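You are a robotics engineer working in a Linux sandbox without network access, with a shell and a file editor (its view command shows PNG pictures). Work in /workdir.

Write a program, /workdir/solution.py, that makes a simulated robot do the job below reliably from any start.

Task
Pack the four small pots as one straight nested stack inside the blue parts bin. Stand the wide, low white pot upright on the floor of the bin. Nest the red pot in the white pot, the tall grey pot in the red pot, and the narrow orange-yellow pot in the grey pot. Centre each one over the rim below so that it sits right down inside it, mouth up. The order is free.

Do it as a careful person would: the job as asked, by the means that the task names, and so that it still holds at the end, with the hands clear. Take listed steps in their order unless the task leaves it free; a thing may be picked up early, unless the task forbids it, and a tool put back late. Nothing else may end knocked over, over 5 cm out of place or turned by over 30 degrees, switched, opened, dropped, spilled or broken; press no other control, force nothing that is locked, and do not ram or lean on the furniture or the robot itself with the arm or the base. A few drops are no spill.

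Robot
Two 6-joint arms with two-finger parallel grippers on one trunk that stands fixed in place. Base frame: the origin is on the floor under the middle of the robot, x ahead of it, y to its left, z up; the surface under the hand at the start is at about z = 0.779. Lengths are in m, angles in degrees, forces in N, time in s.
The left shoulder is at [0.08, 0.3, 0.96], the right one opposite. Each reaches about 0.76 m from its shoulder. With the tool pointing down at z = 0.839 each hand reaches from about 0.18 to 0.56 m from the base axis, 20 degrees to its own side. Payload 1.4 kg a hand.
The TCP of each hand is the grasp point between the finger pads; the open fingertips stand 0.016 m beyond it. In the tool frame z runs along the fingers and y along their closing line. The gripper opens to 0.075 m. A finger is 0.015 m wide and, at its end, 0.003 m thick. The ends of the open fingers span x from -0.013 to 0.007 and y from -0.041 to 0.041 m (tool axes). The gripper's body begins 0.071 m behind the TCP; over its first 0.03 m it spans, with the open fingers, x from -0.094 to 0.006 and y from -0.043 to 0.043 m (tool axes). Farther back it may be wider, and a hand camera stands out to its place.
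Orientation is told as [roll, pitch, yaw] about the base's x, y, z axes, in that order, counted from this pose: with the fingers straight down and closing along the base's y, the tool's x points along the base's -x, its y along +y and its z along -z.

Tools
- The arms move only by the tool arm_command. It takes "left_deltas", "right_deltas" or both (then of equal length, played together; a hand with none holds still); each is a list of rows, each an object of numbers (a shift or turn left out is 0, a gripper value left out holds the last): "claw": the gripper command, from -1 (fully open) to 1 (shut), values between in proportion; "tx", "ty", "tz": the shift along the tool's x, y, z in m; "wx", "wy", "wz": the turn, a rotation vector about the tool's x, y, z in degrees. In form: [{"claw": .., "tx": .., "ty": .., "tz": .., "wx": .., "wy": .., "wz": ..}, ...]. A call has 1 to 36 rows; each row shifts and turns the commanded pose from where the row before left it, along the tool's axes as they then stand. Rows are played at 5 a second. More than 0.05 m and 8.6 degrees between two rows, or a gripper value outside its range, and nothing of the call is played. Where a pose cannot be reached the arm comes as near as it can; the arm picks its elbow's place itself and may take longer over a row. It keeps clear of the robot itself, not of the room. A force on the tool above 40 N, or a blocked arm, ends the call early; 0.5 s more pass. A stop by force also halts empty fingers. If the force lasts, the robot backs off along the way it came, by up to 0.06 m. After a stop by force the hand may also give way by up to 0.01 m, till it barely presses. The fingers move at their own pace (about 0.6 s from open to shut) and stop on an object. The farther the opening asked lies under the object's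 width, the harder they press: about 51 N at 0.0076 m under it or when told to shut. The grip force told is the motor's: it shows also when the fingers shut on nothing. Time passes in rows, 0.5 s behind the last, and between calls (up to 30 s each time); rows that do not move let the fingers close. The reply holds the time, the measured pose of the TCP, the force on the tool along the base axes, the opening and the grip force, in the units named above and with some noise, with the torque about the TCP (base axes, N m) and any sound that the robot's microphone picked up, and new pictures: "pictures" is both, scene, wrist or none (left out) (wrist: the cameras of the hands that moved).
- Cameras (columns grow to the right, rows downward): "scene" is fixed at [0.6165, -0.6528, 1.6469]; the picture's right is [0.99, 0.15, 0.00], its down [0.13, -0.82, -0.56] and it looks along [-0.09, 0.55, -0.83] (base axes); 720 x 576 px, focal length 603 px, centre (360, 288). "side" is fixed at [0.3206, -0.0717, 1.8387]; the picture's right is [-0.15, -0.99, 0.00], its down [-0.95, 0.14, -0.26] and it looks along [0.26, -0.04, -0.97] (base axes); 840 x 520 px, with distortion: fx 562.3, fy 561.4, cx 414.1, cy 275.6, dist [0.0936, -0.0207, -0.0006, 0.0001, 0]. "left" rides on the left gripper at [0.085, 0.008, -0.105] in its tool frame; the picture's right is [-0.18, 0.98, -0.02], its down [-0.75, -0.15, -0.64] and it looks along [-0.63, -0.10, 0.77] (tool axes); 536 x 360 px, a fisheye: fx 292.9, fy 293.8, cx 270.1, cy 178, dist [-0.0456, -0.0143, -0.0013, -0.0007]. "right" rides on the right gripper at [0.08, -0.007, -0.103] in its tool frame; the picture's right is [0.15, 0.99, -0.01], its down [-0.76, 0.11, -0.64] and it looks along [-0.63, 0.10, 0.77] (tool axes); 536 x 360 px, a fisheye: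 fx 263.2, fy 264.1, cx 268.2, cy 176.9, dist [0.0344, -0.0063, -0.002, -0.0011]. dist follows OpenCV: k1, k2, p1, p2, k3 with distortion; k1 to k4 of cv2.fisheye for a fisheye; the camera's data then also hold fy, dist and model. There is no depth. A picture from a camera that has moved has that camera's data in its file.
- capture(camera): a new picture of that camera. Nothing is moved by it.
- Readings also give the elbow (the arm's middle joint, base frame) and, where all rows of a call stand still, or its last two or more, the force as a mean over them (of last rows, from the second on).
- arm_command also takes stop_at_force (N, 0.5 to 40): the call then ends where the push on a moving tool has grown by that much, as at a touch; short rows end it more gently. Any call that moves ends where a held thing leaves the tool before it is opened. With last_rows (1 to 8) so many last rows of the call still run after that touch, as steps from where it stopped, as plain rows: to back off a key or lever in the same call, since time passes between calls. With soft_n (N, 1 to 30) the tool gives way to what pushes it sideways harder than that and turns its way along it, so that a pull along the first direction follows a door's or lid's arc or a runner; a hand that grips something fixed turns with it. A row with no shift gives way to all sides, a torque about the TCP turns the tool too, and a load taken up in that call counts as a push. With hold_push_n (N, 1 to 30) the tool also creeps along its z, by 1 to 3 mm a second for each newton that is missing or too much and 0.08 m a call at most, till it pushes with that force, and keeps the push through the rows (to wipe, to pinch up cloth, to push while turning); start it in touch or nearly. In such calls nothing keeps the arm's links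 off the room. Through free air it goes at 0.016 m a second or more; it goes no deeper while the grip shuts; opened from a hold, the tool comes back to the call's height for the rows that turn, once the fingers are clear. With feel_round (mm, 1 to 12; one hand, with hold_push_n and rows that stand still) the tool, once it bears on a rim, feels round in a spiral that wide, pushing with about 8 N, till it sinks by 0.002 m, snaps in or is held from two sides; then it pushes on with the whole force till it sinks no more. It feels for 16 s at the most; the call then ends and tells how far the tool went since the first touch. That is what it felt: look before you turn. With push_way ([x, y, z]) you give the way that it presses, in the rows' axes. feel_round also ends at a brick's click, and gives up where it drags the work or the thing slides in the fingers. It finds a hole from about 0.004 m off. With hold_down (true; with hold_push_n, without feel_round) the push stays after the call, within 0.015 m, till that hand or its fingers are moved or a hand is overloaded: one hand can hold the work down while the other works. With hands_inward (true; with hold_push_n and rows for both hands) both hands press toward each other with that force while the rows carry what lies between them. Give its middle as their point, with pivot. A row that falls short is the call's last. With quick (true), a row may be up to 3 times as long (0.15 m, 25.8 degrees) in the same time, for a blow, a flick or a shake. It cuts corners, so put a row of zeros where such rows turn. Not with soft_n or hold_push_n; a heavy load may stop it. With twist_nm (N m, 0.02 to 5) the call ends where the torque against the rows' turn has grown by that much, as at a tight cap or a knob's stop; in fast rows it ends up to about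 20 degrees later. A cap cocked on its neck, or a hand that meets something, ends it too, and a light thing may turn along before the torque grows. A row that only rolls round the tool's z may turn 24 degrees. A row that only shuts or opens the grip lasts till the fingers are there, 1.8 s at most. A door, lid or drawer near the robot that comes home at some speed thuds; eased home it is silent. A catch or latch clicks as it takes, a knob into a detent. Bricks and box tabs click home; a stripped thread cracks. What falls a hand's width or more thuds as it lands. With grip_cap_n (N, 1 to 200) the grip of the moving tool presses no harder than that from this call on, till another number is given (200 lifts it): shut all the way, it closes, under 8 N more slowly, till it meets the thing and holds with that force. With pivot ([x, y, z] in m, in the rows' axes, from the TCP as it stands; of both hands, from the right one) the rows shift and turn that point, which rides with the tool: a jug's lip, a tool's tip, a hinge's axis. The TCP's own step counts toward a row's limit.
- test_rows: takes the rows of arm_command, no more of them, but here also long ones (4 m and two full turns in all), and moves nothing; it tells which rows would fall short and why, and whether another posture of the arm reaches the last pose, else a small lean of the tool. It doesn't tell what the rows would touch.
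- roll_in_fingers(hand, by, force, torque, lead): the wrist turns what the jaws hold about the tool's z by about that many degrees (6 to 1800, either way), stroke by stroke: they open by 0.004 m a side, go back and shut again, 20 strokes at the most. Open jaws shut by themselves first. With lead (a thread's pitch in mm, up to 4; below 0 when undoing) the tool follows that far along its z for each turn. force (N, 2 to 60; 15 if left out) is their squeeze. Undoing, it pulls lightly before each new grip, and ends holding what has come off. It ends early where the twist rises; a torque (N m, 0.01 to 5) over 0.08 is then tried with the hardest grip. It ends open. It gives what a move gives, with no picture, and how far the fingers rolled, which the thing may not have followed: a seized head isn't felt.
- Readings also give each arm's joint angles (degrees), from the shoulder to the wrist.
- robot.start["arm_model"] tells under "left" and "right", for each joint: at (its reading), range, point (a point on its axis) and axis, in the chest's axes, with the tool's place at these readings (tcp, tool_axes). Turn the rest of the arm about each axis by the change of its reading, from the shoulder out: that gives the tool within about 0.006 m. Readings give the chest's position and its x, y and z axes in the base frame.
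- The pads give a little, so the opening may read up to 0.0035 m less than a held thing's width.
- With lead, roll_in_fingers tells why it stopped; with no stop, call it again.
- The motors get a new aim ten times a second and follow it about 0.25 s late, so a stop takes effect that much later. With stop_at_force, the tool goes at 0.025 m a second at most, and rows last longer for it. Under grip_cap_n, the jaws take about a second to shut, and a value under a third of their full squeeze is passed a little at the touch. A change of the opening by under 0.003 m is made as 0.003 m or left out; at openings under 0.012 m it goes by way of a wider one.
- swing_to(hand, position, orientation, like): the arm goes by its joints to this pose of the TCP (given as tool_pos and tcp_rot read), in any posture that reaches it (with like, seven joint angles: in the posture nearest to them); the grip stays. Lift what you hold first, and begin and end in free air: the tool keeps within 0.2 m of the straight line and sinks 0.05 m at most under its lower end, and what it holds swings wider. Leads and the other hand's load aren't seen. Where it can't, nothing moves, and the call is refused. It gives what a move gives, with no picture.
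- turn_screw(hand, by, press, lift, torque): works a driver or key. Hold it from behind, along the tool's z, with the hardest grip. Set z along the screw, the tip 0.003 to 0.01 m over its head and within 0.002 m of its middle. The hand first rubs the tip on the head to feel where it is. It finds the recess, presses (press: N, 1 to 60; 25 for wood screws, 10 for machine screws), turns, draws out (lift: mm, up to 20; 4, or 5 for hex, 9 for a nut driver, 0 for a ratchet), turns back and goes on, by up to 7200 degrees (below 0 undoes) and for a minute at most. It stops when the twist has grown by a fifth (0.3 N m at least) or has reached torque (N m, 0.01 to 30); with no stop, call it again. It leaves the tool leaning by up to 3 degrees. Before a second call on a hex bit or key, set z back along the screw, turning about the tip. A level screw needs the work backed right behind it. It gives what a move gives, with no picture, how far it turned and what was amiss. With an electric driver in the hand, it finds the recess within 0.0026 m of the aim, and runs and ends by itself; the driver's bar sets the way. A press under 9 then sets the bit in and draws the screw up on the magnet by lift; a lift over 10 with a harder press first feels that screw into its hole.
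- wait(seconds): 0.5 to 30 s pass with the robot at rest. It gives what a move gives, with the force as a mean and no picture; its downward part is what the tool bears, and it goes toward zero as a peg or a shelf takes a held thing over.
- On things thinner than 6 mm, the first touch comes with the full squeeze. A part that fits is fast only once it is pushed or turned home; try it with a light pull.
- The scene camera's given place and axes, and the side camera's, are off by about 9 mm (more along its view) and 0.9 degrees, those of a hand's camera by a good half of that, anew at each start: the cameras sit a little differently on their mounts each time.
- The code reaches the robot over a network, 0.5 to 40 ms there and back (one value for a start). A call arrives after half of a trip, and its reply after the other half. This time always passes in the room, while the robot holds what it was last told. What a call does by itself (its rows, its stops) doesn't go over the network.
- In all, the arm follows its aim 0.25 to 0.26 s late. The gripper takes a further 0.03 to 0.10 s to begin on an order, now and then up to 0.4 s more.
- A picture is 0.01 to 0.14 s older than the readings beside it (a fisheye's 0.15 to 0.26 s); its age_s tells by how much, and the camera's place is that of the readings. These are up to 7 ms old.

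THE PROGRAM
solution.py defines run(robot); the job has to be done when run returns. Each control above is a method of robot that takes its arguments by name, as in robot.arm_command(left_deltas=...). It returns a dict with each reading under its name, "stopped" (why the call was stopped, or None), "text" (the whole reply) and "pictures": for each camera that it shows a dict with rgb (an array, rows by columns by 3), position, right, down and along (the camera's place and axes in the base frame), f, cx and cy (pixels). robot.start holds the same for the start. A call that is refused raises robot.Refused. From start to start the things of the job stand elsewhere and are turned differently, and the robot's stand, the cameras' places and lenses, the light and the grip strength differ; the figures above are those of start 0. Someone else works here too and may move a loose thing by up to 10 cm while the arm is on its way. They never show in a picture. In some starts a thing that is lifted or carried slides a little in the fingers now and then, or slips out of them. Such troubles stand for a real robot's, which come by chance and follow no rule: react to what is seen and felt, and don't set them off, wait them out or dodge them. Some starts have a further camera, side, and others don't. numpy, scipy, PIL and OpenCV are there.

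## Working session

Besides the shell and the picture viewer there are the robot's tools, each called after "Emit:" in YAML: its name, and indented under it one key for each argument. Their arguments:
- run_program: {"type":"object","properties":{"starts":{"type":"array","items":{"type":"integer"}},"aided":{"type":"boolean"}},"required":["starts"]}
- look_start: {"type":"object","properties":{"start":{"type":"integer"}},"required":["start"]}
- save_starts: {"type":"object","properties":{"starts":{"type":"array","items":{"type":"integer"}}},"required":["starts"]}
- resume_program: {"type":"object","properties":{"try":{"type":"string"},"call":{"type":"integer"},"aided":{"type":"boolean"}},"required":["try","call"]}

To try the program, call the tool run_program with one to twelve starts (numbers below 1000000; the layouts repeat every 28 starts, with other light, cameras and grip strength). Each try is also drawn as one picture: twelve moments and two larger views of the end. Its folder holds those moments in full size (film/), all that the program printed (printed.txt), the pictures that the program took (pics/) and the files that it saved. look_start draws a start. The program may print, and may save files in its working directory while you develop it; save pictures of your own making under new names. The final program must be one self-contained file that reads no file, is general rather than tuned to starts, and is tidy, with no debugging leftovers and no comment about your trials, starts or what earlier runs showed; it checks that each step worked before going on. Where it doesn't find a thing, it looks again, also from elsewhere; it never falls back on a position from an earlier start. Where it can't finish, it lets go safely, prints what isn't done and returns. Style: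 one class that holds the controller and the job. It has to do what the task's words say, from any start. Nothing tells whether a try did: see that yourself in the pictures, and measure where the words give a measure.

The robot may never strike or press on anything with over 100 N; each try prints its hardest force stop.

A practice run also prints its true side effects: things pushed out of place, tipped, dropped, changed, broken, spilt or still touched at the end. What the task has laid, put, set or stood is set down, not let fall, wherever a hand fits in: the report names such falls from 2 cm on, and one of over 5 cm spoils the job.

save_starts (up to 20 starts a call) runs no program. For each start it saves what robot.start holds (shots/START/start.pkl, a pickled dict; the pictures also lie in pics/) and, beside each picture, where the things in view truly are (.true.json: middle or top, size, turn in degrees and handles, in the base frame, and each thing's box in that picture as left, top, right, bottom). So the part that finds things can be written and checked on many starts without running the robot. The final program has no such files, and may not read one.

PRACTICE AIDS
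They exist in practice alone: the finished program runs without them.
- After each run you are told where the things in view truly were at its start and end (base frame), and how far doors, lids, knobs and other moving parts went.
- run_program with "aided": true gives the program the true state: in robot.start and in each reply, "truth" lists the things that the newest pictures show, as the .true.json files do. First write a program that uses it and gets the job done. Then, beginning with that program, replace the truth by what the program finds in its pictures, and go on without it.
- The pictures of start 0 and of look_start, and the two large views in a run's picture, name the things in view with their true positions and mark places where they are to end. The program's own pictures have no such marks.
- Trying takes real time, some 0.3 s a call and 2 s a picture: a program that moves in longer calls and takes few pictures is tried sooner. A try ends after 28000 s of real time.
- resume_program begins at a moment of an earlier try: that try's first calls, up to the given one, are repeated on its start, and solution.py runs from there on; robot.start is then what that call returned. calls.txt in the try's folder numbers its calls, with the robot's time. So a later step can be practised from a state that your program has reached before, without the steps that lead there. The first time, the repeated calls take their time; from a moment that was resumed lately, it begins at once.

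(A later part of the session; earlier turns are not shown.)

```bash
cd /workdir && cat src/d_see.py
```

```text
    # ------------------------------------------------------------ seeing

    def view(self, camera, picture):
        """A view in which the camera's own hand is masked out."""
        view = make_view(camera, picture)
        if camera in HANDS:
            eye = nudged(self.arms[camera].mount, self.value((camera, "mount")))
            finger = FINGER_SOLID + [0, self.reading[camera + "_width"] / 2, 0]
            pieces = [finger[:5], finger[[0, 4, 5, 6, 7, 8, 9]]]
            mask = np.zeros(view.valid.shape, np.uint8)
            for solid in pieces + [piece * MIRROR for piece in pieces] + [PALM_SOLID]:
                at = project(view, eye, (solid[:, None] + solid).reshape(-1, 3) / 2)
                cv2.fillConvexPoly(mask, cv2.convexHull(np.round(at).astype(np.int32)), 1)
            view.valid *= 1 - cv2.dilate(mask, np.ones((7, 7)))
        return view

    def calibrate_mount(self, hand, picture):
        """Find the hand camera's true place on its bracket from the fingers' outline."""
        view, key = make_view(hand, picture), (hand, "mount")
        points, tangents = finger_outline(self.reading[hand + "_width"])
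        mount = self.arms[hand].mount
        normals = project_edges(view, mount, points, tangents)[1]
        shifts = grid(*3 * [np.arange(-0.021, 0.0211, 0.0015)])
        at, shade = project(view, mount, points - shifts[:, None]), np.log(view.image.mean(2) + 20)
        step = np.clip(sample(shade, at - 3 * normals) - sample(shade, at + 3 * normals), -0.6, 0.6)
        prior = self.mean.copy()
        self.mean[self.slots[key][:3]] = shifts[step.mean(1).argmax()]

        def relative():
            return np.linalg.inv(nudged(mount, self.value(key)))[:3].ravel()

        chain_rule = self.sensitivity(relative)[1]
        for reach in (5, 4, 3, 2, 2):
            cov = self.fit_edges(view, relative(), chain_rule, prior, points, tangents, 2.0, reach)
        self.cov = cov

    def fit_edges(self, view, relative, chain_rule, prior, points, tangents, weights, reach, slack=0.0):
        """One step of the iterated filter; moves the mean and returns the covariance."""
        rot, place = np.hsplit(relative.reshape(3, 4), [3])
        seen = points @ rot.T + place.T
        at, normals = project_edges(view, np.eye(4), seen, tangents @ rot.T)
        offsets, distinct = nearest_edges(view, at, normals, reach)
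        slope = np.stack([((pixels(view, seen + 1e-5 * e) - at) * normals).sum(1) for e in np.eye(3)], 1)
        jacobian = (1e5 * slope[:, :, None] * np.c_[points, np.ones(len(at))][:, None]).reshape(-1, 12)
        jacobian = jacobian @ chain_rule
        trust = weights * distinct / (1 + (offsets / (0.3 * reach + 0.4)) ** 2) + 1e-6
        # All edges of a fit share the errors of the picture and of the thing's shape.
        shared = np.c_[0.3 * normals, 0.5 * np.sign(((at - at.mean(0)) * normals).sum(1)), slack * 1e5 * slope]
        gain = self.gain(jacobian, np.diag(0.6 ** 2 / trust) + shared @ shared.T)
        self.mean = prior + gain @ (offsets + jacobian @ (self.mean - prior))
        cov = self.cov - gain @ jacobian @ self.cov
        return (cov + cov.T) / 2

    def in_sight(self, view, points, own=None):
        """Which points of the room neither a thing nor an arm hides from the camera."""
        eye = self.eye(view)[:3, 3]
        clear = np.ones(len(points), bool)
        for name in self.things:
            if name != own:
                local = apply(np.linalg.inv(self.pose(name)), np.vstack([points, eye])) / self.scale(name)
                faces = ConvexHull(corners_of(name)).equations
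                clear &= ~blocked(local[:-1], local[-1], faces, faces[:, 2] < 0.3)
        for hand in HANDS:
            if hand != view.name:
                rays = points - eye
                for centre, radius in zip(*self.arm_balls(hand)):
                    part = np.clip(rays @ (centre - eye) / (rays * rays).sum(1), 0, 1)
                    clear &= np.linalg.norm(eye + part[:, None] * rays - centre, axis=1) > radius
        return clear

    def outline(self, view, name):
        """The edges of a thing that nothing hides, in its own axes, and their share of all."""
        eye, pose, scale = self.eye(view), self.pose(name), self.scale(name)
        local = apply(np.linalg.inv(pose), eye[None, :3, 3])[0] / scale
        pixel = np.linalg.norm(local - 0.05 * UP) / view.focal[0]
        points, tangents, lengths, outer = (
            bin_outline(local, 6 * pixel) if name == "bin" else pot_outline(name, local, 30))
        weights = np.minimum(lengths / (4 * pixel), 1.5)
        where = apply(pose, scale * points)
        aside = 2.5 * pixel * unit(np.cross(where - eye[:3, 3], tangents @ pose[:3, :3].T))
        keep = self.in_sight(view, np.vstack([where + aside, where - aside]), name).reshape(2, -1).all(0)
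        keep &= weights > 0
        return SimpleNamespace(points=points[keep], tangents=tangents[keep], weights=weights[keep],
                               outer=outer[keep], whole=weights.sum())

    def support(self, view, name, points, tangents, outer, middle):
        """How well the picture bears out each edge point (camera axes), and whether it shows it."""
        at, normals = project_edges(view, np.eye(4), points, tangents)
        outward = 2.5 * normals * np.sign(((at - pixels(view, middle)) * normals).sum(-1, keepdims=True))
        merit = edge_support(view, at, normals)
        if name in COLOURED:
            inside, outside = sample(view.colour[name], at - outward), sample(view.colour[name], at + outward)
            merit *= np.minimum(0.3 + 2 * (inside + outside), 1)
            merit = np.where(outer, 0.4 * merit + 0.7 * (inside - outside) - 0.1, 0.6 * merit)
        else:
            merit = merit - sample(sum(view.colour.values()), at - outward) * outer * np.maximum(merit, 0)
        return merit, sample(view.valid, at)

    def judge(self, view, name, edges, shifts):
        """The summed support for a thing's edges, and how much of them shows, at each shift (camera axes)."""
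        pose, scale = np.linalg.inv(self.eye(view)) @ self.pose(name), self.scale(name)
        points = apply(pose, scale * np.vstack([edges.points, corners_of(name).mean(0)])) + shifts[:, None]
        merit, shown = self.support(view, name, points[:, :-1], edges.tangents @ pose[:3, :3].T,
                                    edges.outer, points[:, -1:])
        return (merit * shown) @ edges.weights, shown @ edges.weights

    def register(self, view, name):
        """Fit a thing where it is expected.  True: seen; False: not there; None: cannot tell."""
        def relative():
            pose = np.linalg.inv(self.eye(view)) @ self.pose(name)
            return (pose[:3] * np.r_[3 * [self.scale(name)], 1]).ravel()

        middle, still = np.r_[corners_of(name).mean(0), 1], np.zeros((1, 3))
        edges = self.outline(view, name)
        if len(edges.points) < 8 or self.judge(view, name, edges, still)[1][0] < max(8, 0.2 * edges.whole):
            return None
        value, chain_rule = self.sensitivity(relative)
        centre, moves = value.reshape(3, 4) @ middle, middle @ chain_rule.reshape(3, 4, -1)
        spread = moves @ self.cov @ moves.T + 1e-8 * np.eye(3)
        right = unit(np.cross([0, 1, 0], centre))
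        axes = np.array([right, np.cross(unit(centre), right), unit(centre)])
        distance = np.linalg.norm(centre)
        step = distance / view.focal[0] * np.array([1.5, 1.5, distance / 0.04]) * ((2, 2, 0.8) if name == "bin" else 1)
        counts = np.minimum(3.5 * np.sqrt(np.diag(axes @ spread @ axes.T)) / step + 1, (20, 20, 5)).astype(int)
        shifts = grid(*(np.arange(-n, n + 1) for n in counts)) * step @ axes
        surprise = (shifts @ np.linalg.inv(spread) * shifts).sum(1)
        shifts, surprise = shifts[surprise < 25], surprise[surprise < 25]
        merit, shown = self.judge(view, name, edges, shifts)
        best = shifts[np.argmax((merit - 0.15 * shown) / edges.weights.sum() - 0.006 * surprise)]
        prior = self.mean
        self.mean = prior + self.cov @ moves.T @ np.linalg.solve(spread, best)
        for reach in (10, 7, 5, 3, 2, 2) if name == "bin" else (5, 4, 3, 2, 2):
            edges = self.outline(view, name)
            if len(edges.points) < 8:
                self.mean = prior
                return None
            value = relative()
            shown = sample(view.valid, pixels(view, apply(value.reshape(3, 4), edges.points)))
            cov = self.fit_edges(view, value, chain_rule, prior, edges.points, edges.tangents,
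                                 edges.weights * shown, reach, 0.002 * (name == "bin"))
        (merit,), (shown,) = self.judge(view, name, edges, still)
        self.note("fit", view.name, name, round(merit / (shown + 1e-6), 2), round(shown), round(shown / edges.whole, 2))  # DEV
        if shown > 6 and merit > 0.33 * shown + 1:
            self.cov = cov
            return True
        self.mean = prior
        return False if shown > 0.5 * edges.whole else None

    def evidence(self, views, name, feet, axis):
        """For each view, how much it speaks for a pot with its foot at each of these places."""
        found = np.zeros((len(views), len(feet)))
        for row, view in zip(found, views):
            eye = self.eye(view)
            middles = (feet + POTS[name][2] / 2 * axis - eye[:3, 3]) @ eye[:3, :3]
            likely = cv2.dilate(view.colour[name] if name in COLOURED else view.valid, np.ones((35, 35)))
            chosen = np.flatnonzero(sample(likely, pixels(view, middles)) > 0.5)
            for part in np.array_split(chosen, len(chosen) // 4000 + 1) if len(chosen) else ():
                points, tangents, lengths, outer = pot_outline(name, eye[:3, 3] - feet[part], 10, axis)
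                merit, shown = self.support(view, name, (points + feet[part, None] - eye[:3, 3]) @ eye[:3, :3],
                                            tangents @ eye[:3, :3], outer, middles[part, None])
                row[part] = (merit * shown * lengths).sum(1) / lengths.sum(1)
        return found

    def find_pot(self, views, name):
        """Search the bench for a pot, also on its side if it may have fallen; returns a pose and its merit."""
        rim, foot, height = POTS[name]
        steps = np.arange(-0.65, 0.65, 0.004)
        spots = grid(steps, steps, [0]) + self.pose("bin")[:3, 3]
        free = np.min([np.linalg.norm(spots - arm.base, axis=1) for arm in self.arms.values()], 0) < 0.95
        for other in set(self.things) - {name, "bin"}:
            free &= np.linalg.norm((spots - self.pose(other)[:3, 3])[:, :2], axis=1) > 0.055
        postures, best = [frame()], (None, 0.0)
        if name in self.fallen:
            free &= np.abs(apply(np.linalg.inv(self.edge), spots)[:, 0] - STRIP / 2) < STRIP / 2 + 0.03
            lying = frame(foot * UP, about(1, np.arctan2(height, rim - foot)))
            postures += list(frame(rot=about(2, np.arange(0, 360, 12) * DEG)) @ lying)
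        for posture in postures:
            found = np.zeros((len(views), len(spots)))
            found[:, free] = self.evidence(views, name, spots[free] + posture[:3, 3], posture[:3, 2])
            found = ndimage.maximum_filter(found.reshape(-1, len(steps), len(steps)), (1, 3, 3))
            total = ndimage.gaussian_filter(np.maximum(found - 0.15, 0).sum(0), 0.7).ravel()
            if total.max() > best[1]:
                best = (shifted(posture, spots[total.argmax()]), total.max())
                self.note("find", name, best[0][:3, 2:].T.ravel(), total.max(), total[np.linalg.norm(spots - spots[total.argmax()], axis=1) > 0.04].max())  # DEV
        return best

    def find_bin(self, views):
        """Search for the bin by its colour, then by its outline at each turn; returns a pose and its merit."""
        spots = np.c_[grid(np.arange(0, 1.1, 0.01), np.arange(-1, 1, 0.01)), np.full(22000, self.bench())]
        blue = sum(sample(view.colour["bin"], project(view, self.eye(view), spots + 0.06 * UP)) for view in views)
        near = spots[ndimage.gaussian_filter(blue.reshape(110, 200), 6, mode="constant").argmax()]
        places = near + grid(*2 * [np.arange(-0.07, 0.071, 0.005)], [0])
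        best = (None, 0.0)
        for rot in about(2, np.arange(0, 360, 5) * DEG):
            total = 0
            for view in views:
                eye = self.eye(view)
                points, tangents, _, outer = bin_outline((eye[:3, 3] - near) @ rot, 0.015)
                middles = (places[:, None] + 0.05 * UP - eye[:3, 3]) @ eye[:3, :3]
                merit, shown = self.support(view, "bin", middles + (points - 0.05 * UP) @ rot.T @ eye[:3, :3],
                                            tangents @ rot.T @ eye[:3, :3], outer, middles)
                total = total + ndimage.grey_dilation((merit * shown).mean(1).reshape(29, 29), 3).ravel()
            if total.max() > best[1]:
                best = (frame(places[total.argmax()], rot), total.max())
        return best

    def find_edge(self, views):
        """Put axes on the bench's edge between the robot and the things, with x pointing inward."""
        standing = np.vstack([apply(self.pose(name), corners_of(name)) for name in self.things])
        middle = np.r_[standing[:, :2].mean(0), self.bench()]
        if self.edge is None:
            rots = about(2, np.arange(-85, 85, 0.5) * DEG)
            offsets = (rots[..., 0] @ standing.T).min(1)[:, None] - np.arange(-0.03, 0.2, 0.003)
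        else:
            rots = self.edge[:3, :3] @ about(2, np.arange(-3, 3.1, 0.5) * DEG)
            foot = self.edge[:3] @ (np.linalg.solve(self.edge, [*middle, 1]) * [0, 1, 0, 1])
            offsets = (rots[..., 0] @ foot)[:, None] + np.arange(-0.03, 0.031, 0.003)
        total = np.zeros(offsets.shape)
        for row, rot, offset in zip(total, rots, offsets):
            inward, along, _ = rot.T
            feet = middle + np.outer(offset - middle @ inward, inward)
            points = feet[:, None] + np.outer(np.linspace(-0.4, 0.4, 80), along)
            for view in views:
                at, normals = project_edges(view, self.eye(view), points, along)
                merit = (edge_support(view, at, normals) * sample(view.valid, at)).mean(1)
                row += (ndimage.grey_dilation(merit, 3) + merit) * (offset > 0.05)
        best = np.unravel_index(total.argmax(), total.shape)
        self.edge = frame(offsets[best] * rots[best[0], :, 0], rots[best[0]])
        self.ground = np.vstack([self.ground, apply(np.linalg.inv(self.edge), standing)])
        self.note("edge", total.max(), np.arctan2(self.edge[1, 0], self.edge[0, 0]) / DEG, np.linalg.norm(self.edge[:3, 3]), "deepest", self.ground[:, 0].max())  # DEV
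```

```bash
cd /workdir && cat src/e_move.py src/f_plan.py
```

```text
    # ------------------------------------------------------------ moving

    def read_arm(self, hand, reply):
        """Take the joint angles from a reply; a move loosens what is known of the play."""
        self.reading.update(reply)
        arm, sign = self.arms[hand], -1 if hand == "left" else 1
        angles = np.delete(self.reading[hand + "_joint angles"], 2) - [0, 0, 0, 0, 90, 0]
        q = angles * [sign, 1, 1, 1, sign, sign] * DEG
        rot = Rotation.from_euler("xyz", self.reading[hand + "_tcp_rot"], degrees=True).as_matrix()
        points, axes, pose = chain(arm.base, q)
        weight = np.array([1, 1, 1, 0.15, 0.15, 0.15])
        jacobian = (np.c_[np.cross(axes, pose[:3, 3] - points), axes] * weight).T
        miss = weight * difference(frame(self.reading[hand + "_tool_pos"], rot * [-1, 1, -1]), pose)
        q = q + np.linalg.solve(jacobian.T @ jacobian + 0.005 * np.eye(6), jacobian.T @ miss)
        moved = 0 if arm.q is None else np.abs(q - arm.q).max() / DEG
        if moved > 0.12:
            kept, slot = 0.93 * np.exp(-moved / 60), self.slots[hand, "play"]
            self.mean[slot] *= kept
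            self.cov[slot] *= kept
            self.cov[:, slot] *= kept
            self.loosen((hand, "play"), PLAY * np.sqrt(1 - kept ** 2))
        arm.q = q

    def balls(self, hand, width=None):
        """Balls that cover a hand and what it holds, in tool axes."""
        balls = [hand_balls(hand, self.reading[hand + "_width"] if width is None else width)]
        for name, thing in self.things.items():
            if thing.holder == hand and width is None:
                balls.append(np.c_[apply(nudged(thing.origin, self.value(name)), corners_of(name)), np.zeros(40)])
        return np.vstack(balls)

    def arm_balls(self, hand):
        """Centres and radii of balls that cover an arm where it stands."""
        arm, balls = self.arms[hand], self.balls(hand, self.reading[hand + "_width"])
        links = polyline(chain(arm.base, arm.q)[0][1:4], (6, 6))[0]
        return np.vstack([links, apply(self.tool(hand), balls[:, :3])]), np.r_[12 * [0.038], balls[:, 3] + 0.004]

    def joints(self, hand, pose, least_bend=10 * DEG):
        """Joint readings that truly put the tool at these poses, and the reach that is left."""
        q, spare = joints_for(self.arms[hand].base, nudged(pose, -self.value((hand, "play"))), least_bend)
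        return q - self.joint_error(hand, q - self.joint_error(hand, q)), spare

    def command(self, hand, rows):
        """Play rows on one arm and take in the readings; a call that ends early is a setback."""
        for first in range(0, len(rows), 36):
            reply = self.robot.arm_command(**{hand + "_deltas": rows[first:first + 36]})
            self.read_arm(hand, reply)
            if reply["stopped"] or "out of reach" in reply["text"]:
                self.adrift = set(HANDS)
                raise RuntimeError(reply["stopped"] or f"the {hand} hand fell short")

    def anchor(self, hand):
        """Set an arm's commanded pose, which any early end leaves unknown, to where the arm has come to rest."""
        self.read_arm(hand, self.robot.wait(seconds=0.5))
        self.arms[hand].aim = self.arms[hand].q
        place, angles, like = (list(self.reading[hand + key]) for key in ("_tool_pos", "_tcp_rot", "_joint angles"))
        with contextlib.suppress(self.robot.Refused):
            self.read_arm(hand, self.robot.swing_to(hand=hand, position=place, orientation=angles, like=like))
            self.adrift.remove(hand)

    def follow(self, hand, path, width=None):
        """Go through these joint readings, aiming ahead of each joint by its lag and a trim from the last misses."""
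        if hand in self.adrift:
            self.anchor(hand)
        arm = self.arms[hand]
        path = np.vstack([arm.q, np.clip(path, *JOINT_RANGE)])
        lead, aims = arm.aim - arm.q, [arm.aim]
        for q, step in zip(path[1:], np.diff(path, axis=0)):
            moving = np.clip(step / (0.2 * DEG), -1, 1)
            arm.trim *= np.exp(-np.abs(step).max() / (25 * DEG))
            lead = lead + moving * arm.lag + np.abs(moving) * (arm.trim - lead)
            aims.append(q + lead)
        rows = rows_through(arm.base, np.array(aims))
        if width is not None:
            rows[0]["claw"] = 1 - 2 * width / OPEN
        arm.goal = path[-1]
        self.command(hand, rows + [{"tx": 0.0}])
        self.moved(hand, path, np.array(aims))  # DEV
        miss = np.clip(arm.goal - arm.q, -DEG, DEG)
        arm.aim, arm.trim = aims[-1], np.clip(arm.trim + 0.4 * miss, -0.9 * DEG, 0.9 * DEG)
        arm.lag = np.clip(arm.lag + 0.07 * moving * miss, 0.3 * JOINT_LAG, 1.7 * JOINT_LAG)

    def within_reach(self, hand, pose):
        """The pose, with the tool swung up a little about its tip where the arm is otherwise too short."""
        axis = unit(np.cross(pose[:3, 3] - self.arms[hand].base, UP))
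        poses = np.array([nudged(pose, np.r_[0, 0, 0, angle * axis]) for angle in np.arange(15) * DEG])
        return poses[np.minimum(self.joints(hand, poses)[1], 0.008).argmax()]

    def glide(self, hand, goal, step=0.012):
        """Go straight to a pose."""
        self.follow(hand, self.joints(hand, between(self.tool(hand), goal, step))[0])

    def settle(self, hand, goal, tolerance, point=(0, 0, 0)):
        """Bring this point of the tool to its place in a pose, sinking in short steps; returns what is left."""
        misses = []
        while True:
            miss = (goal - self.tool(hand))[:3] @ [*point, 1]
            self.note("settle", miss * 1000)  # DEV
            misses.append(np.linalg.norm(miss))
            stalled = len(misses) > 2 and misses[-1] > max(0.004, misses[-2] - 0.2 * min(misses[-2], 0.025))
            if np.linalg.norm(miss / tolerance) < 1 or stalled or len(misses) > 5 + misses[0] / 0.025:
                return miss
            self.glide(hand, shifted(goal, max(0, -miss[2] - 0.027) * UP))

    def travel(self, hand, goal, width=None):
        """Go to a pose on a track that skirts the shoulder, as high as the things under it demand."""
        start = self.tool(hand)
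        track = np.concatenate([start[None], between(start, self.within_reach(hand, goal), 0.025)])
        outward = (track[:, :3, 3] - self.arms[hand].base) * [1, 1, 0]
        radius = np.linalg.norm(outward, axis=1, keepdims=True)
        track = shifted(track, unit(outward) * np.maximum(min(radius[0], radius[-1], 0.3) - radius, 0))
        poses = shifted(track[:, None], np.outer(np.arange(0, 0.2, 0.01), UP))
        q = np.clip(self.joints(hand, poses, 20 * DEG)[0], *JOINT_RANGE)
        balls = self.balls(hand) if width is None else np.vstack([self.balls(hand), self.balls(hand, width)])
        tight = self.clearance(self.tool(hand, q), balls, self.obstacles(hand)) < 0.02
        levels = (tight[:, :-1] * np.arange(1, tight.shape[1])).max(1)
        levels = ndimage.maximum_filter1d(levels, 3)
        levels = np.minimum(np.maximum.accumulate(levels), np.maximum.accumulate(levels[::-1])[::-1])
        path = np.vstack([q[0, 2:levels[0]:2], q[np.arange(len(q)), levels], q[-1, :levels[-1]:2][::-1]])
        self.follow(hand, path[int(levels[0] == 0):], width)

    def fold(self, hand, toward, posture=FOLDED):
        """Draw an arm back or raise it, with its camera facing a place."""
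        arm = self.arms[hand]
        way = toward - arm.base
        goal = np.r_[np.arctan2(way[1], way[0]), posture[1:]]
        if self.edge is None or self.from_cabinet(self.tool(hand, goal), self.balls(hand)) < 0.05:
            goal[1:] = FOLDED[1:]
        if min(np.abs(arm.q - known)[1:].max() for known in (FOLDED, LOOKOUT)) > 10 * DEG:
            self.travel(hand, self.tool(hand, np.r_[arm.q[0], FOLDED[1:]]))
        if np.abs(arm.q - goal).max() > 5 * DEG:
            self.follow(hand, [goal], OPEN)

    def grip(self, hand, width):
        self.command(hand, [{"claw": 1 - 2 * width / OPEN}, {"tx": 0.0}])
        return self.reading[hand + "_width"]

    # ------------------------------------------------------------ planning

    def obstacles(self, hand, without=()):
        """A search tree over the things at rest and the other arm, with the room around and under it."""
        centres, radii = self.arm_balls(HANDS[hand == "left"])
        shells = centres[:, None] + (radii[:, None, None] + 0.02) * unit(grid(*3 * [(-1, 0, 1)]))
        clouds = [shells.reshape(-1, 3) - depth * UP for depth in np.arange(0, 0.2, 0.04)]
        clouds += [apply(self.pose(name), self.scale(name) * surface_of(name))
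                   for name, thing in self.things.items() if thing.holder not in HANDS and name not in without]
        return cKDTree(np.vstack(clouds))

    def clearance(self, poses, balls, obstacles):
        centres = apply(poses, balls[:, :3])
        gaps = np.minimum(obstacles.query(centres, distance_upper_bound=0.065)[0], centres[..., 2] - self.bench() + 0.008)
        return (gaps - balls[:, 3]).min(-1)

    def from_cabinet(self, poses, balls):
        """Distance from the cabinet, which is taken to reach as far right as the things allow."""
        centres = apply(np.linalg.inv(self.edge) @ poses, balls[:, :3])
        corner = self.ground[self.ground[:, 0] > STRIP + 0.012, 1].max(initial=-np.inf) + 0.03
        return (np.maximum(STRIP - centres[..., 0], corner - centres[..., 1]) - balls[:, 3]).min(-1)

    def stances(self, hand, holds, pots, lift, without):
        """The cost of each pose of a pot, each hold (tool pose and opening) and each heading.

        The hand has to come down by the lift; the things named in `without` are no obstacles.
        """
        obstacles = self.obstacles(hand, without)
        costs = np.zeros((len(pots), len(holds), len(HEADINGS)))
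        for cost, (hold, width) in zip(np.swapaxes(costs, 0, 1), holds):
            poses = pots[:, None] @ frame(rot=about(2, HEADINGS)) @ hold
            for height in (0, lift):
                q, spare = self.joints(hand, shifted(poses, height * UP))
                margin = np.minimum(q - JOINT_RANGE[0], JOINT_RANGE[1] - q).min(-1)
                np.maximum(cost, 0.02 / np.maximum(spare + 0.002, 0.002) + steeply((0.003 - spare) / 0.001)
                           + steeply((8 * DEG - margin) / (2 * DEG)) + 0.3 * (q[..., 4:] ** 2).sum(-1), out=cost)
            near = cost < HOPELESS
            if near.any():
                poses, balls = poses[near], hand_balls(hand, width)
                gap = self.clearance(poses, balls, obstacles)
                cost[near] += (steeply((0.012 - gap) / 0.004) + steeply((0.004 - gap) / 0.0008)
                               + steeply((0.018 - self.from_cabinet(poses, balls)) / 0.007))
                for snag in self.snags:
                    apart = (poses - snag)[:, :3] @ [0, 0, -0.12, 1] / [0.025, 0.025, 0.08]
                    cost[near] += 6 * np.exp(-(apart ** 2).sum(1))
        return costs

    def final_stances(self, hand, name, grasps, spots):
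        """The costs of setting a pot into a stack, by finish (as far as worth a look), spot, grasp and heading."""
        below, floor = BELOW[name]
        stack = list(POTS)[:list(POTS).index(name) + 1]
        rest = self.bench() + sum(BELOW[pot][1] for pot in stack)
        entry = rest + (0.03 if below == "bin" else POTS[below][2] - floor + 0.007)
        costs = []
        for cost, lean, drop in finishes_of(name):
            if costs and cost > np.min(costs):
                break
            level = max(rest, entry + 0.007 - POTS[name][2]) + drop
            pots = frame(np.c_[spots[:, :2], np.full(len(spots), level)])
            holds = [(leaning(name, grasp.side, lean) @ grasp.leave, grasp.free) for grasp in grasps]
            costs.append(cost + self.stances(hand, holds, pots, 0.008 if lean else entry - level, stack))
        return np.array(costs)

    def pick_stances(self, hand, name, grasps, shift=0.0):
        """The costs of taking a pot where it is, or shifted from there."""
        without = self.stack if name in self.stack else [name]
        pots = shifted(self.pose(name), shift)[None]
        costs = self.stances(hand, [(grasp.take, grasp.wide) for grasp in grasps], pots, 0.02, without)
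        return costs[0] + [[grasp.cost] for grasp in grasps]

    def choose_spot(self):
        """The place on the bin's floor, in its axes, to which all four pots are brought most easily."""
        room = self.scale("bin") * np.array(BIN[:2]) - POTS["white"][0] - 0.016
        local = grid(np.linspace(-1, 1, 3), np.linspace(-1, 1, 7), [0])
        spots = apply(self.pose("bin"), local * [*room, 0])
        total = 0.7 * (local ** 4).sum(1)
        for name in POTS:
            grasps = grasps_of(name)
            picks = np.array([self.pick_stances(hand, name, grasps).min(-1) for hand in HANDS])
            finals = np.array([self.final_stances(hand, name, grasps, spots).min((0, -1)) for hand in HANDS])
            total += np.minimum((picks[:, None] + finals).min((0, 2)), picks.min() + 2 * REGRASP + finals.min((0, 2)))
        self.note("spot", local[total.argmin()], total.min())  # DEV
        return local[total.argmin()] * [*room, 0]

    def free_spots(self, name):
        """Places on the bench where a pot can be set down on its way, with a cost for each."""
        along = np.arange(self.ground[:, 1].min() + 0.04, self.ground[:, 1].max() - 0.04, 0.025)
        spots = apply(self.edge, grid(np.arange(0.09, STRIP - 0.06, 0.025), along, [self.bench()]))
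        gaps = self.obstacles("left", [name]).query(spots + 0.04 * UP)[0] - POTS[name][0]
        costs = steeply((0.03 - gaps) / 0.008)
        free = costs <= max(6, costs.min())
        return spots[free], costs[free]

    def plan(self, name):
        """The next transfer of a pot toward the stack: straight there, or to a place for a new grasp."""
        grasps, spots = grasps_of(name), self.rest(name)[None]
        takes = np.array([self.pick_stances(hand, name, grasps) for hand in HANDS])
        leaves = np.array([self.final_stances(hand, name, grasps, spots).min(0) for hand in HANDS])
        picks, finals = takes.min(-1)[:, None], leaves.min(-1)
        totals = picks + finals
        if totals.min() > picks.min() + finals.min() + REGRASP:
            stops, costs = self.free_spots(name)
            holds = [(g.leave, min(g.wide, g.free + 0.01)) for g in grasps]
            visits = np.array([self.stances(hand, holds, frame(stops), 0.02, [name]) for hand in HANDS])
            onward = (visits.min(-1) + [grasp.cost for grasp in grasps]
                      + np.minimum(finals, finals.min() + 3 * REGRASP)).min((0, 2))
            totals = np.hstack([totals, picks + visits.min(-1) + (REGRASP + costs + onward)[:, None]])
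            leaves, spots = np.hstack([leaves, visits]), np.vstack([spots, stops])
        h, s, g = np.unravel_index(totals.argmin(), totals.shape)
        self.note("plan", name, HANDS[h], "final" if s == 0 else spots[s], "tilt", "%.0f%s" % (np.arccos(-grasps[g].take[2, 2]) / DEG, "tip" * grasps[g].tips), "side", grasps[g].side, "tipx %.0f" % (apply(grasps[g].take, FINGER_OUTLINE)[2, 0] * 1e3), "gcost %.1f pick %.1f total %.1f direct %.1f" % (grasps[g].cost, picks[h, 0, g], totals.min(), totals[:, 0].min()))  # DEV
        if totals.min() > HOPELESS:
            raise RuntimeError(f"no hand can bring the {name} pot to the stack")
        return SimpleNamespace(name=name, hand=HANDS[h], grasp=grasps[g], spot=spots[s], final=s == 0, lean=0, drop=0,
                               take=HEADINGS[takes[h, g].argmin()], leave=HEADINGS[leaves[h, s, g].argmin()])

    def plan_drag(self, name):
        """How to hook a pot that is too far away for a safe grasp; None if there is no need or no way."""
        pick = min(self.pick_stances(hand, name, grasps_of(name)).min() for hand in HANDS)
        grasps = [near_wall_grasp(name, side, lean, OPEN, (lean / (38 * DEG)) ** 4)
                  for side in (1, -1) for lean in np.arange(33, 70, 3) * DEG]
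        pulls = [0.034 * unit((self.arms[hand].base - self.pose(name)[:3, 3]) * [1, 1, 0]) for hand in HANDS]
        takes = np.array([[self.pick_stances(hand, name, grasps, shift) for shift in (0.0, pull)]
                          for hand, pull in zip(HANDS, pulls)]).max(1)
        h, g, k = np.unravel_index(takes.argmin(), takes.shape)
        self.note("plan", name, HANDS[h], "DRAG?", "pick %.1f hook %.1f" % (pick, takes.min()))  # DEV
        if takes.min() > HOPELESS or pick < STRAINED * (1 + self.drags / 4):
            return None
        return SimpleNamespace(name=name, hand=HANDS[h], grasp=grasps[g], take=HEADINGS[k], pull=pulls[h])

    def plan_turn(self, name):
        """How to take a pot that has stuck in the stack, and leave it turned by 20 degrees."""
        bare = max(self.mouth(name)[2] - self.mouth(BELOW[name][0])[2], 0.008)
        grasps = [grasp for grasp in grasps_of(name, bare) if not grasp.tips]
        takes = np.array([self.pick_stances(hand, name, grasps) for hand in HANDS])
        totals = takes + np.roll(takes, -5, -1)
        h, g, k = np.unravel_index(totals.argmin(), totals.shape)
        self.note("plan", name, HANDS[h], "TURN", "tilt", round(np.arccos(-grasps[g].take[2, 2]) / DEG), "bare %.4f total %.1f" % (bare, totals.min()))  # DEV
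        return SimpleNamespace(name=name, hand=HANDS[h], grasp=grasps[g], final=True, lean=0, drop=0,
                               take=HEADINGS[k], leave=HEADINGS[k] + HEADINGS[5])
```

```bash
cd /workdir && cat src/g_job.py src/z_dev.py; cat exp/harness.py
```

```text
    # ------------------------------------------------------------ finding the things

    def look(self, *cameras):
        return [self.view(camera, self.robot.capture(camera=camera)["pictures"][camera]) for camera in cameras]

    def confirm(self, views, name, majority=0):
        """Fit a thing in these views, and keep the fit if they bear it out.  None: they cannot tell."""
        before = self.mean.copy(), self.cov.copy()
        verdicts = [self.register(view, name) for view in views]
        if verdicts.count(True) >= max(1, verdicts.count(False) + majority):
            self.checked(name, views, verdicts)  # DEV
            return True
        self.mean, self.cov = before
        self.checked(name, views, verdicts)  # DEV
        return False if False in verdicts else None

    def track(self, views, name):
        """Confirm a thing where it stood on the bench, or else search for it."""
        if name in self.things:
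            self.unsettle(name, 0.004)
            if self.confirm(views, name):
                return True
        pose, merit = self.find_bin(views) if name == "bin" else self.find_pot(views, name)
        if merit > 0.15:
            self.locate(name, pose, np.zeros(6))
            self.unsettle(name, 0.012)
            if self.confirm(views, name):
                return True
        if name != "bin":
            self.things.pop(name, None)
        return False

    def survey(self):
        """Draw the arms back and look for the bin and the loose pots; returns those not seen from anywhere."""
        missing = [name for name in (*COLOURED, "grey", "white") if name not in self.stack]
        for aside, posture in itertools.product((0, 0.3, -0.3), (FOLDED, LOOKOUT)):
            middle = self.pose("bin")[:3, 3] if "bin" in self.things else np.array([0.6, 0, 0])
            for hand in HANDS:
                self.fold(hand, middle + [0, aside, 0], posture)
            views = self.look(*self.fixed, *HANDS)
            if "bin" not in missing or self.track(views, "bin"):
                missing = [name for name in missing if name != "bin" and not self.track(views, name)]
                self.find_edge(views)
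            if not missing:
                break
        return missing

    def gauge(self, views, name):
        """How high the top pot sits over its place in the stack; None if it is not seen there."""
        below = BELOW[name][0]
        rest, heights = self.rest(name), np.arange(-0.006, 0.05, 0.002) if below in POTS else np.zeros(1)
        shifts = grid(*2 * [np.linspace(-0.026, 0.026, 27)], [0])
        merits, surprise = np.zeros((len(heights), len(views), len(shifts))), np.square(shifts / 0.007).sum(1)
        for rows, height in zip(merits, heights):
            self.locate(name, frame(rest + height * UP), np.zeros(6))
            for (row, view), pot in itertools.product(zip(rows, views), self.stack[-2:]):
                edges = self.outline(view, pot)
                if len(edges.points):
                    merit, shown = self.judge(view, pot, edges, shifts @ self.eye(view)[:3, :3])
                    row += merit - 0.15 * shown
        # For the height, each camera may be a little off in its own way.
        lenient = ndimage.maximum_filter(merits.reshape(-1, 27, 27), (1, 5, 5)).reshape(merits.shape)
        level = (lenient.sum(1) - surprise).max(1).argmax()
        best = (merits[level].sum(0) - surprise).argmax()
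        self.note("gauge", name, shifts[best] * 1000, np.round((lenient.sum(1) - surprise).max(1)).astype(int))  # DEV
        # The white pot stands flat, and so does the red one once it is down.
        loose = 0 if name == "white" else 0.2 if name == "red" and heights[level] < STUCK else 1
        spread = [0.0015, 0.0015, *loose * np.array([0.003, DEG, DEG]), 0]
        self.locate(name, frame(rest + loose * heights[level] * UP), spread, below)
        self.mean[self.slots["white"][:3]] += shifts[best] @ self.pose("bin")[:3, :3]
        self.unsettle("white", 0.003)
        seen = self.confirm(views, self.tallest(), majority=1)
        if seen and name in COLOURED:
            band = apply(self.pose(name), corners_of(name)[20:] * 0.9)
            seen = any(sample(view.colour[name] * view.valid, project(view, self.eye(view), band)).mean() > 0.15
                       for view in views)
        return None if seen is False else heights[level]

    def inspect(self):
        """Look at the stack from close by, and gauge the pot on top."""
        top = self.rest(self.stack[-1])
        hand, other = sorted(HANDS, key=lambda side: np.linalg.norm(top - self.arms[side].base))
        way = unit((top - self.arms[hand].base) * [1, 1, 0])
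        goal = frame(np.r_[(top - 0.06 * way)[:2], self.bench() + 0.2],
                     about(2, np.arctan2(way[1], way[0])) @ about(1, -10 * DEG) @ DOWN)
        self.fold(other, top)
        self.travel(hand, self.tool(hand, self.joints(hand, self.within_reach(hand, goal), 40 * DEG)[0]), OPEN)
        views = self.look(*self.fixed, hand, other)
        self.track(views, "bin")
        return self.gauge(views, self.stack[-1])

    def tallest(self):
        return max(self.stack, key=lambda name: self.mouth(name)[2])

    def follow_stack(self, views, slides):
        """Fit the bin and the stack in it, allowing in turn for slides of these sizes; False if they are gone."""
        def there(name, base):
            for slide in slides:
                self.unsettle(base, slide)
                if self.confirm(views, name) is not False:
                    return True
            return False

        return there("bin", "bin") and (not self.stack or there(self.tallest(), "white"))

    def rest(self, name):
        """Where the foot of a pot belongs."""
        below, floor = BELOW[name]
        if below == "bin":
            return apply(self.pose("bin"), self.spot[None])[0] + floor * UP
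        return np.r_[self.mouth(below)[:2], self.pose(below)[2, 3] + floor]

    def stack_up(self, name):
        """Take a pot to be in its place, until a look at the stack says otherwise."""
        self.locate(name, frame(self.rest(name)), np.zeros(6), BELOW[name][0])
        self.stack.append(name)

    # ------------------------------------------------------------ handling the pots

    def holds(self, move):
        width = self.reading[move.hand + "_width"]
        return 0.0007 < width < 0.014 if move.grasp.side else 0.05 < width < 2 * POTS[move.name][0] + 0.0025

    def follow_held(self, views, move):
        """Fit the held pot; False if it is not seen about where the fingers took it."""
        if not self.holds(move):
            raise RuntimeError(f"the {move.name} pot is not in the fingers")
        for shift, tilt in ((0.002, 3 * DEG), (0.006, 10 * DEG)):
            self.unsettle(move.name, shift, tilt)
            if self.confirm(views, move.name):
                return True
        return False

    def watch(self, move, cameras, slide=0.0005):
        """Look again at the stack and the held pot; on the way into the bin, both have to be there."""
        views = self.look(*cameras)
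        steady = self.follow_stack(views, (slide, 0.01))
        if not self.follow_held(views, move) and move.final:
            raise RuntimeError(f"the {move.name} pot has slid in the fingers")
        if not steady and move.final:
            raise RuntimeError("the bin or the stack is no longer where it was")

    def taking(self, move, distance):
        """The tool's pose at this distance from its grasp."""
        heading = frame(rot=about(2, move.take))
        return self.pose(move.name) @ heading @ shifted(move.grasp.take, distance * move.grasp.back)

    def approach(self, move):
        """Bring the open fingers round a pot, steering by the hand's camera."""
        name, hand = move.name, move.hand
        planned = self.pose(name)[:3, 3]
        self.travel(hand, self.taking(move, 0.05), move.grasp.wide)
        for height, cameras in ((0.026, (hand, *self.fixed)), (0, (hand,))):
            views = self.look(*cameras)
            self.unsettle("white" if name in self.stack else name, 0.006)
            if not self.confirm(views, name) or np.linalg.norm(self.pose(name)[:3, 3] - planned) > 0.025:
                raise RuntimeError(f"the {name} pot is no longer where it was")
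            if not height:
                self.settle(hand, self.taking(move, 0.026), [0.002, 0.002, 0.004])
            miss = self.settle(hand, self.taking(move, height), 0.002 if name in self.stack else 0.003)
        if np.linalg.norm(miss) > 0.009:
            raise RuntimeError(f"the fingers did not get round the {name} pot")

    def pick(self, move):
        """Take a pot and lift it a little."""
        name, hand, grasp = move.name, move.hand, move.grasp
        self.approach(move)
        shut = 0 if grasp.side else 0.046
        width = self.grip(hand, shut)
        # Only a narrow band of a stuck pot is bare: too wide a grip has caught the pot around it.
        for rise in (0.0025, 0.005, 0.0075, 0.01) if name in self.stack else ():
            self.tell(move, "band")  # DEV
            if self.holds(move) or width < 0.05:
                break
            self.grip(hand, grasp.wide)
            self.settle(hand, self.taking(move, rise), 0.0015)
            width = self.grip(hand, shut)
        if not self.holds(move):
            raise RuntimeError(f"the fingers missed the {name} pot")
        held = np.linalg.inv(grasp.leave)
        if not grasp.tips:
            met = np.linalg.inv(self.tool(hand)) @ self.pose(name) @ frame(rot=about(2, move.take))
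            held = shifted(met, [0, held[1, 3] - met[1, 3], 0])
        self.locate(name, self.tool(hand) @ held, np.zeros(6), hand)
        self.stack = [pot for pot in self.stack if pot != name]
        self.fallen.discard(name)
        self.unsettle(name, 0.008 if grasp.tips else 0.002, 4 * DEG)
        self.settle(hand, shifted(self.tool(hand), 0.018 * UP), 0.008)
        self.watch(move, (hand, *self.fixed))
        self.tell(move, "lifted")  # DEV
        grasp.leave = np.linalg.inv(self.pose(name)) @ self.tool(hand)

    def lead(self, move, foot, lean=0.0):
        """The tool's pose that holds the pot with its foot there, and the foot in tool axes."""
        held = nudged(self.things[move.name].origin, self.value(move.name))
        pot = frame(foot, about(2, move.leave)) @ leaning(move.name, move.grasp.side, lean)
        return pot @ np.linalg.inv(held), held[:3, 3]

    def bring(self, move, foot, tolerance, lean=0.0):
        goal, point = self.lead(move, foot, lean)
        return self.settle(move.hand, goal, tolerance, point)

    def stand(self, move):
        """Set the held pot on the bench or on the floor of the bin."""
        def foot(height):
            return (self.rest(move.name) if move.final else np.r_[move.spot[:2], self.bench()]) + height * UP

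        def hover(height):
            goal, point = self.lead(move, foot(height))
            self.settle(move.hand, self.within_reach(move.hand, goal), 0.005, point)

        low = max(0.028, move.drop + 2 * POTS[move.name][1] * np.sin(move.lean) + 0.01)
        heights = (BIN[2] + 0.02, low) if move.final else (low,)
        self.travel(move.hand, self.lead(move, foot(heights[0]))[0])
        for height in heights:
            hover(height)
            self.watch(move, (move.hand, *self.fixed))
            hover(height)
            self.tell(move, "hover")  # DEV
        miss = self.bring(move, foot(move.drop), [0.006, 0.006, 0.003], move.lean)
        self.tell(move, "down")  # DEV
        if miss[2] < -LET_GO:
            raise RuntimeError(f"the {move.name} pot does not come down")

    def enter(self, move):
        """Centre the held pot over the rim below and dip it in, trying a little aside if it lands on the rim."""
        name, hand, below = move.name, move.hand, BELOW[move.name][0]
        cameras = (hand, *self.fixed, HANDS[hand == "left"])
        self.travel(hand, self.lead(move, np.r_[self.mouth(below)[:2], self.bench() + BIN[2] + 0.04])[0])
        self.watch(move, cameras, 0.002)
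        for attempt in range(8):
            aside = 0.0005 * attempt * about(2, 2.4 * attempt)[:, 0]
            self.bring(move, self.mouth(below) + 0.009 * UP, 0.003)
            for _ in range(3):
                self.watch(move, cameras)
                off = np.linalg.norm((self.pose(name)[:3, 3] - self.mouth(below) - aside)[:2])
                self.bring(move, self.mouth(below) + aside + 0.005 * UP, [0.001, 0.001, 0.003])
                if off < 0.003:
                    break
            self.tell(move, "hover")  # DEV
            self.glide(hand, self.lead(move, self.mouth(below) + aside - 0.018 * UP)[0], 0.004)
            views = self.look(*cameras)
            self.follow_stack(views, (0.002,))
            if self.follow_held(views, move) and self.pose(name)[2, 3] < self.mouth(below)[2] - 0.009:
                self.tell(move, "entered")  # DEV
                return
            self.tell(move, "entered")  # DEV
        raise RuntimeError(f"the {name} pot does not enter the {below} pot")

    def lower(self, move):
        """Let the held pot down inside the one below, as far as the fingers can follow."""
        end = self.rest(move.name) + move.drop * UP
        if not move.grasp.side:
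            fingers = hand_balls(move.hand, OPEN)[:36]
            lowest = (apply(self.lead(move, end)[0], fingers[:, :3])[:, 2] - fingers[:, 3]).min()
            end[2] += self.mouth(BELOW[move.name][0])[2] + 0.002 - lowest
        miss = self.bring(move, end, [0.004, 0.004, 0.0025])
        self.tell(move, "down")  # DEV
        if miss[2] < -LET_GO:
            raise RuntimeError(f"the {move.name} pot does not come down")

    def release(self, move):
        """Open the fingers and draw them up out of the pot."""
        foot = np.r_[self.pose(move.name)[:2, 3], self.bench()]
        self.grip(move.hand, move.grasp.free)
        if move.final:
            self.stack_up(move.name)
        else:
            self.locate(move.name, frame(foot), [0.004, 0.004, 0, 0, 0, 0])
        self.move = None
        self.settle(move.hand, shifted(self.tool(move.hand), 0.03 * UP), 0.008)

    def transfer(self, move):
        """Carry out a planned move from the grasp to the release."""
        self.move, stuck = move, move.name in self.stack
        self.pick(move)
        if stuck:
            self.bring(move, self.pose(move.name)[:3, 3], 0.004)
        elif move.final:
            costs = self.final_stances(move.hand, move.name, [move.grasp], self.rest(move.name)[None])
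            finish, _, _, heading = np.unravel_index(costs.argmin(), costs.shape)
            (_, move.lean, move.drop), move.leave = finishes_of(move.name)[finish], HEADINGS[heading]
            self.note("finish", round(move.lean / DEG), move.drop, "cost", costs.min())  # DEV
        if not (move.final and self.stack):
            self.stand(move)
        else:
            if not stuck:
                self.enter(move)
            self.lower(move)
        self.release(move)

    def drag(self, move):
        """Hook a finger over a pot's near rim and slide the pot closer, rising so as not to bear on it."""
        self.move, self.drags = move, self.drags + 1
        self.approach(move)
        hook = shifted(self.taking(move, 0), -0.003 * UP)
        self.settle(move.hand, hook, 0.002)
        self.glide(move.hand, shifted(hook, move.pull + 0.007 * UP), 0.0015)
        self.move = None
        self.glide(move.hand, shifted(self.tool(move.hand), 0.03 * UP), 0.004)

    def carries(self, move):
        return move.name in self.things and self.things[move.name].holder == move.hand

    def break_off(self):
        """End a move that has failed: set down what is still held, and take the fingers clear."""
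        move = self.move
        name, hand = move.name, move.hand
        if self.carries(move) and not self.holds(move):
            self.fallen.add(name)
            del self.things[name]
            if np.linalg.norm((self.tool(hand)[:3, 3] - self.rest(name))[:2]) < 0.08:
                self.stack_up(name)
        else:
            self.snags.append(self.tool(hand, self.arms[hand].goal))
        if self.carries(move):
            spots, costs = self.free_spots(name)
            holds = [(move.grasp.leave, move.grasp.free)]
            costs = costs[:, None] + self.stances(hand, holds, frame(spots), 0.025, [])[:, 0]
            spot, heading = np.unravel_index(costs.argmin(), costs.shape)
            move.final, move.spot, move.leave, move.lean, move.drop = False, spots[spot], HEADINGS[heading], 0, 0
            self.stand(move)
            self.release(move)
        else:
            self.grip(hand, move.grasp.wide)
            self.move = None
            self.settle(hand, shifted(self.tool(hand) @ frame(-0.02 * UP), 0.025 * UP), 0.015)

    def let_go(self):
        """Lower a pot that cannot be taken anywhere until it bears on something, and release it."""
        self.move.final = False
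        self.bring(self.move, np.r_[self.pose(self.move.name)[:2, 3], self.bench()], 0.005)
        self.release(self.move)

    # ------------------------------------------------------------ the job

    def step(self):
        """Check the stack, and make the next move unless the job is done."""
        while self.stack:
            name, self.nested = self.stack[-1], len(self.stack) - 1
            height = self.inspect()
            self.tell(SimpleNamespace(name=name, hand="left"), f"RESULT {height}")  # DEV
            if height is None:
                del self.things[self.stack.pop()]
            elif height < STUCK:
                break
            else:
                self.retire()
                self.transfer(self.plan_turn(name))
                return
        self.nested = len(self.stack)
        if self.nested < len(POTS):
            name, missing = list(POTS)[self.nested], self.survey()
            if name in missing and "bin" not in missing:
                # It may lie on its side, or be in the stack after all.
                self.fallen.add(name)
                self.stack_up(name)
            if name in missing:
                raise RuntimeError("not found: " + ", ".join(missing))
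            if not self.stack:
                self.spot = self.choose_spot()
            hook = self.plan_drag(name) if name == "orange" else None
            if hook:
                self.drag(hook)
            else:
                self.transfer(self.plan(name))

    def begin(self):
        """Calibrate the hands' cameras and draw the arms up and back."""
        for hand in HANDS:
            self.calibrate_mount(hand, self.robot.start["pictures"][hand])
        for hand in HANDS:
            self.glide(hand, shifted(self.tool(hand), 0.09 * UP), 0.03)
            self.follow(hand, [FOLDED])

    def retire(self):
        for hand in HANDS:
            self.fold(hand, self.pose("bin")[:3, 3] if "bin" in self.things else self.arms[hand].base + [1, 0, 0])

    def attempt(self, action):
        """Carry out an action; a setback ends it and is printed."""
        try:
            action()
        except (RuntimeError, self.robot.Refused) as setback:
            print(f"Setback: {setback}")
            self.note("SETBACK", setback)  # DEV

    def run(self):
        self.attempt(self.begin)
        for _ in range(24):
            self.attempt(self.step)
            for remedy in (self.break_off, self.break_off, self.break_off, self.let_go):
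                if self.move:
                    self.attempt(remedy)
            if self.nested == len(POTS) or self.move:
                break
        if not self.move:
            self.attempt(self.retire)
        left = ", ".join(list(POTS)[self.nested:])
        print(f"Not done: these pots are not nested in the bin: {left}." if left else "The four pots are nested in the bin.")

    def note(self, *words):  # DEV
        with open("log.txt", "a") as f, np.printoptions(precision=4, suppress=True, linewidth=200): print(self.reading["clock"], *words, file=f)  # DEV
    def checked(self, *a): pass  # DEV
    def tell(self, *a): pass  # DEV
    def moved(self, *a): pass  # DEV


# ================================================================ dev harness
import pickle, traceback, copy, time
NAMES={'oil pot':'white','spare pot':'red','brush jar':'grey','resin pot':'orange','tote':'tote','parts bin':'bin'}
class Recorder:
    def __init__(s, robot):
        s._r=robot; s.start=dict(robot.start); s.Refused=robot.Refused; s.log=[]; s.T={}; s._t('start',{},robot.start); s.snaps=[]; s.moves=[]; s.pics=0
        if NOSIDE: s.start['pictures']={k:v for k,v in s.start['pictures'].items() if k!='side'}
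    def _t(s,n,k,r):
        for o in r.get('truth') or []: s.T[NAMES.get(o['name'],o['name'])]=o
        r=dict(r); r['pictures']={c:{a:b for a,b in p.items() if a!='rgb'} for c,p in (r.get('pictures') or {}).items()}; s.log.append((n,k,r))
    def __getattr__(s,n):
        def f(**k):
            r=getattr(s._r,n)(**k); s._t(n,k,r); s.pics+=n=='capture'
            if r.get('heard'): s.p.note('HEARD',r['heard'])
            return r
        return f
class Dev(PotPacker):
    def note(s,*w):
        with open("log.txt","a") as f, np.printoptions(precision=1 if w[0] in('settle',) else 3,suppress=True,linewidth=250): print('#%d'%(len(s.robot.log)-1),*w,file=f)
    def look(s,*c):
        s.robot.snaps.append((len(s.robot.log),c,copy.deepcopy({k:v for k,v in s.__dict__.items() if k not in('robot','reading')}),{k:v for k,v in s.reading.items() if k!='pictures'},copy.deepcopy(s.robot.T)))
        s.note('LOOK',len(s.robot.snaps)-1,c,traceback.extract_stack()[-2].name,traceback.extract_stack()[-3].name); return super().look(*c)
    def moved(s,h,path,aims): s.robot.moves.append((len(s.robot.log)-1,h,path,aims,s.arms[h].q.copy(),[f.name for f in traceback.extract_stack()[-6:-2]]))
    def centre(s,n): return s.pose(n)[:3]@[0,0,(POTS[n][2] if n in POTS else BIN[2])/2*s.scale(n),1]
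    def checked(s,n,views,verdicts):
        o=s.robot.T.get(n); v=' '.join(a.name[:2]+{True:'+',False:'X',None:'.'}[b] for a,b in zip(views,verdicts))
        if o: s.note('  chk',n,v,'err',((s.centre(n)-o['centre'])*1e3).round(1),'tilt %.1f/%s'%(np.arccos(min(1,s.pose(n)[2,2]))/DEG,o['tilt']))
        else: s.note('  chk',n,v,s.centre(n))
    def tell(s,m,tag):
        n,b,T=m.name,BELOW[m.name][0],s.robot.T; R=s.reading; h=m.hand
        H=lambda k:(POTS[k][2] if k in POTS else BIN[2])/2*UP
        true=['true',((np.array(T[n]['centre'])-H(n)-T[b]['centre']+H(b))*1e3).round(),'tilt',T[n]['tilt'],T[b]['tilt'],'rel',(T[n]['yaw']-T[b]['yaw']+18)%36-18,b,T[b]['centre']] if n in T and b in T else []
        s.note('TELL',tag,n,'est',((s.centre(n)-H(n)-s.centre(b)+H(b))*1e3).round(1) if n in s.things and b in s.things else None,*true,'F',R[h+'_wrist_force'],'w',R[h+'_width'],'q',(s.arms[h].q/DEG).round())
def run(robot):
    r=Recorder(robot); t=time.process_time()
    try: r.p=Dev(r); r.p.run()
    except Exception: print(traceback.format_exc())
    r.p.note('END cpu %.0f pics %d clock %.0f'%(time.process_time()-t,r.pics,r.p.reading['clock']))
    pickle.dump(r.moves,open('moves.pkl','wb')); pickle.dump((r.log,r.snaps),open('log.pkl','wb'))
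```

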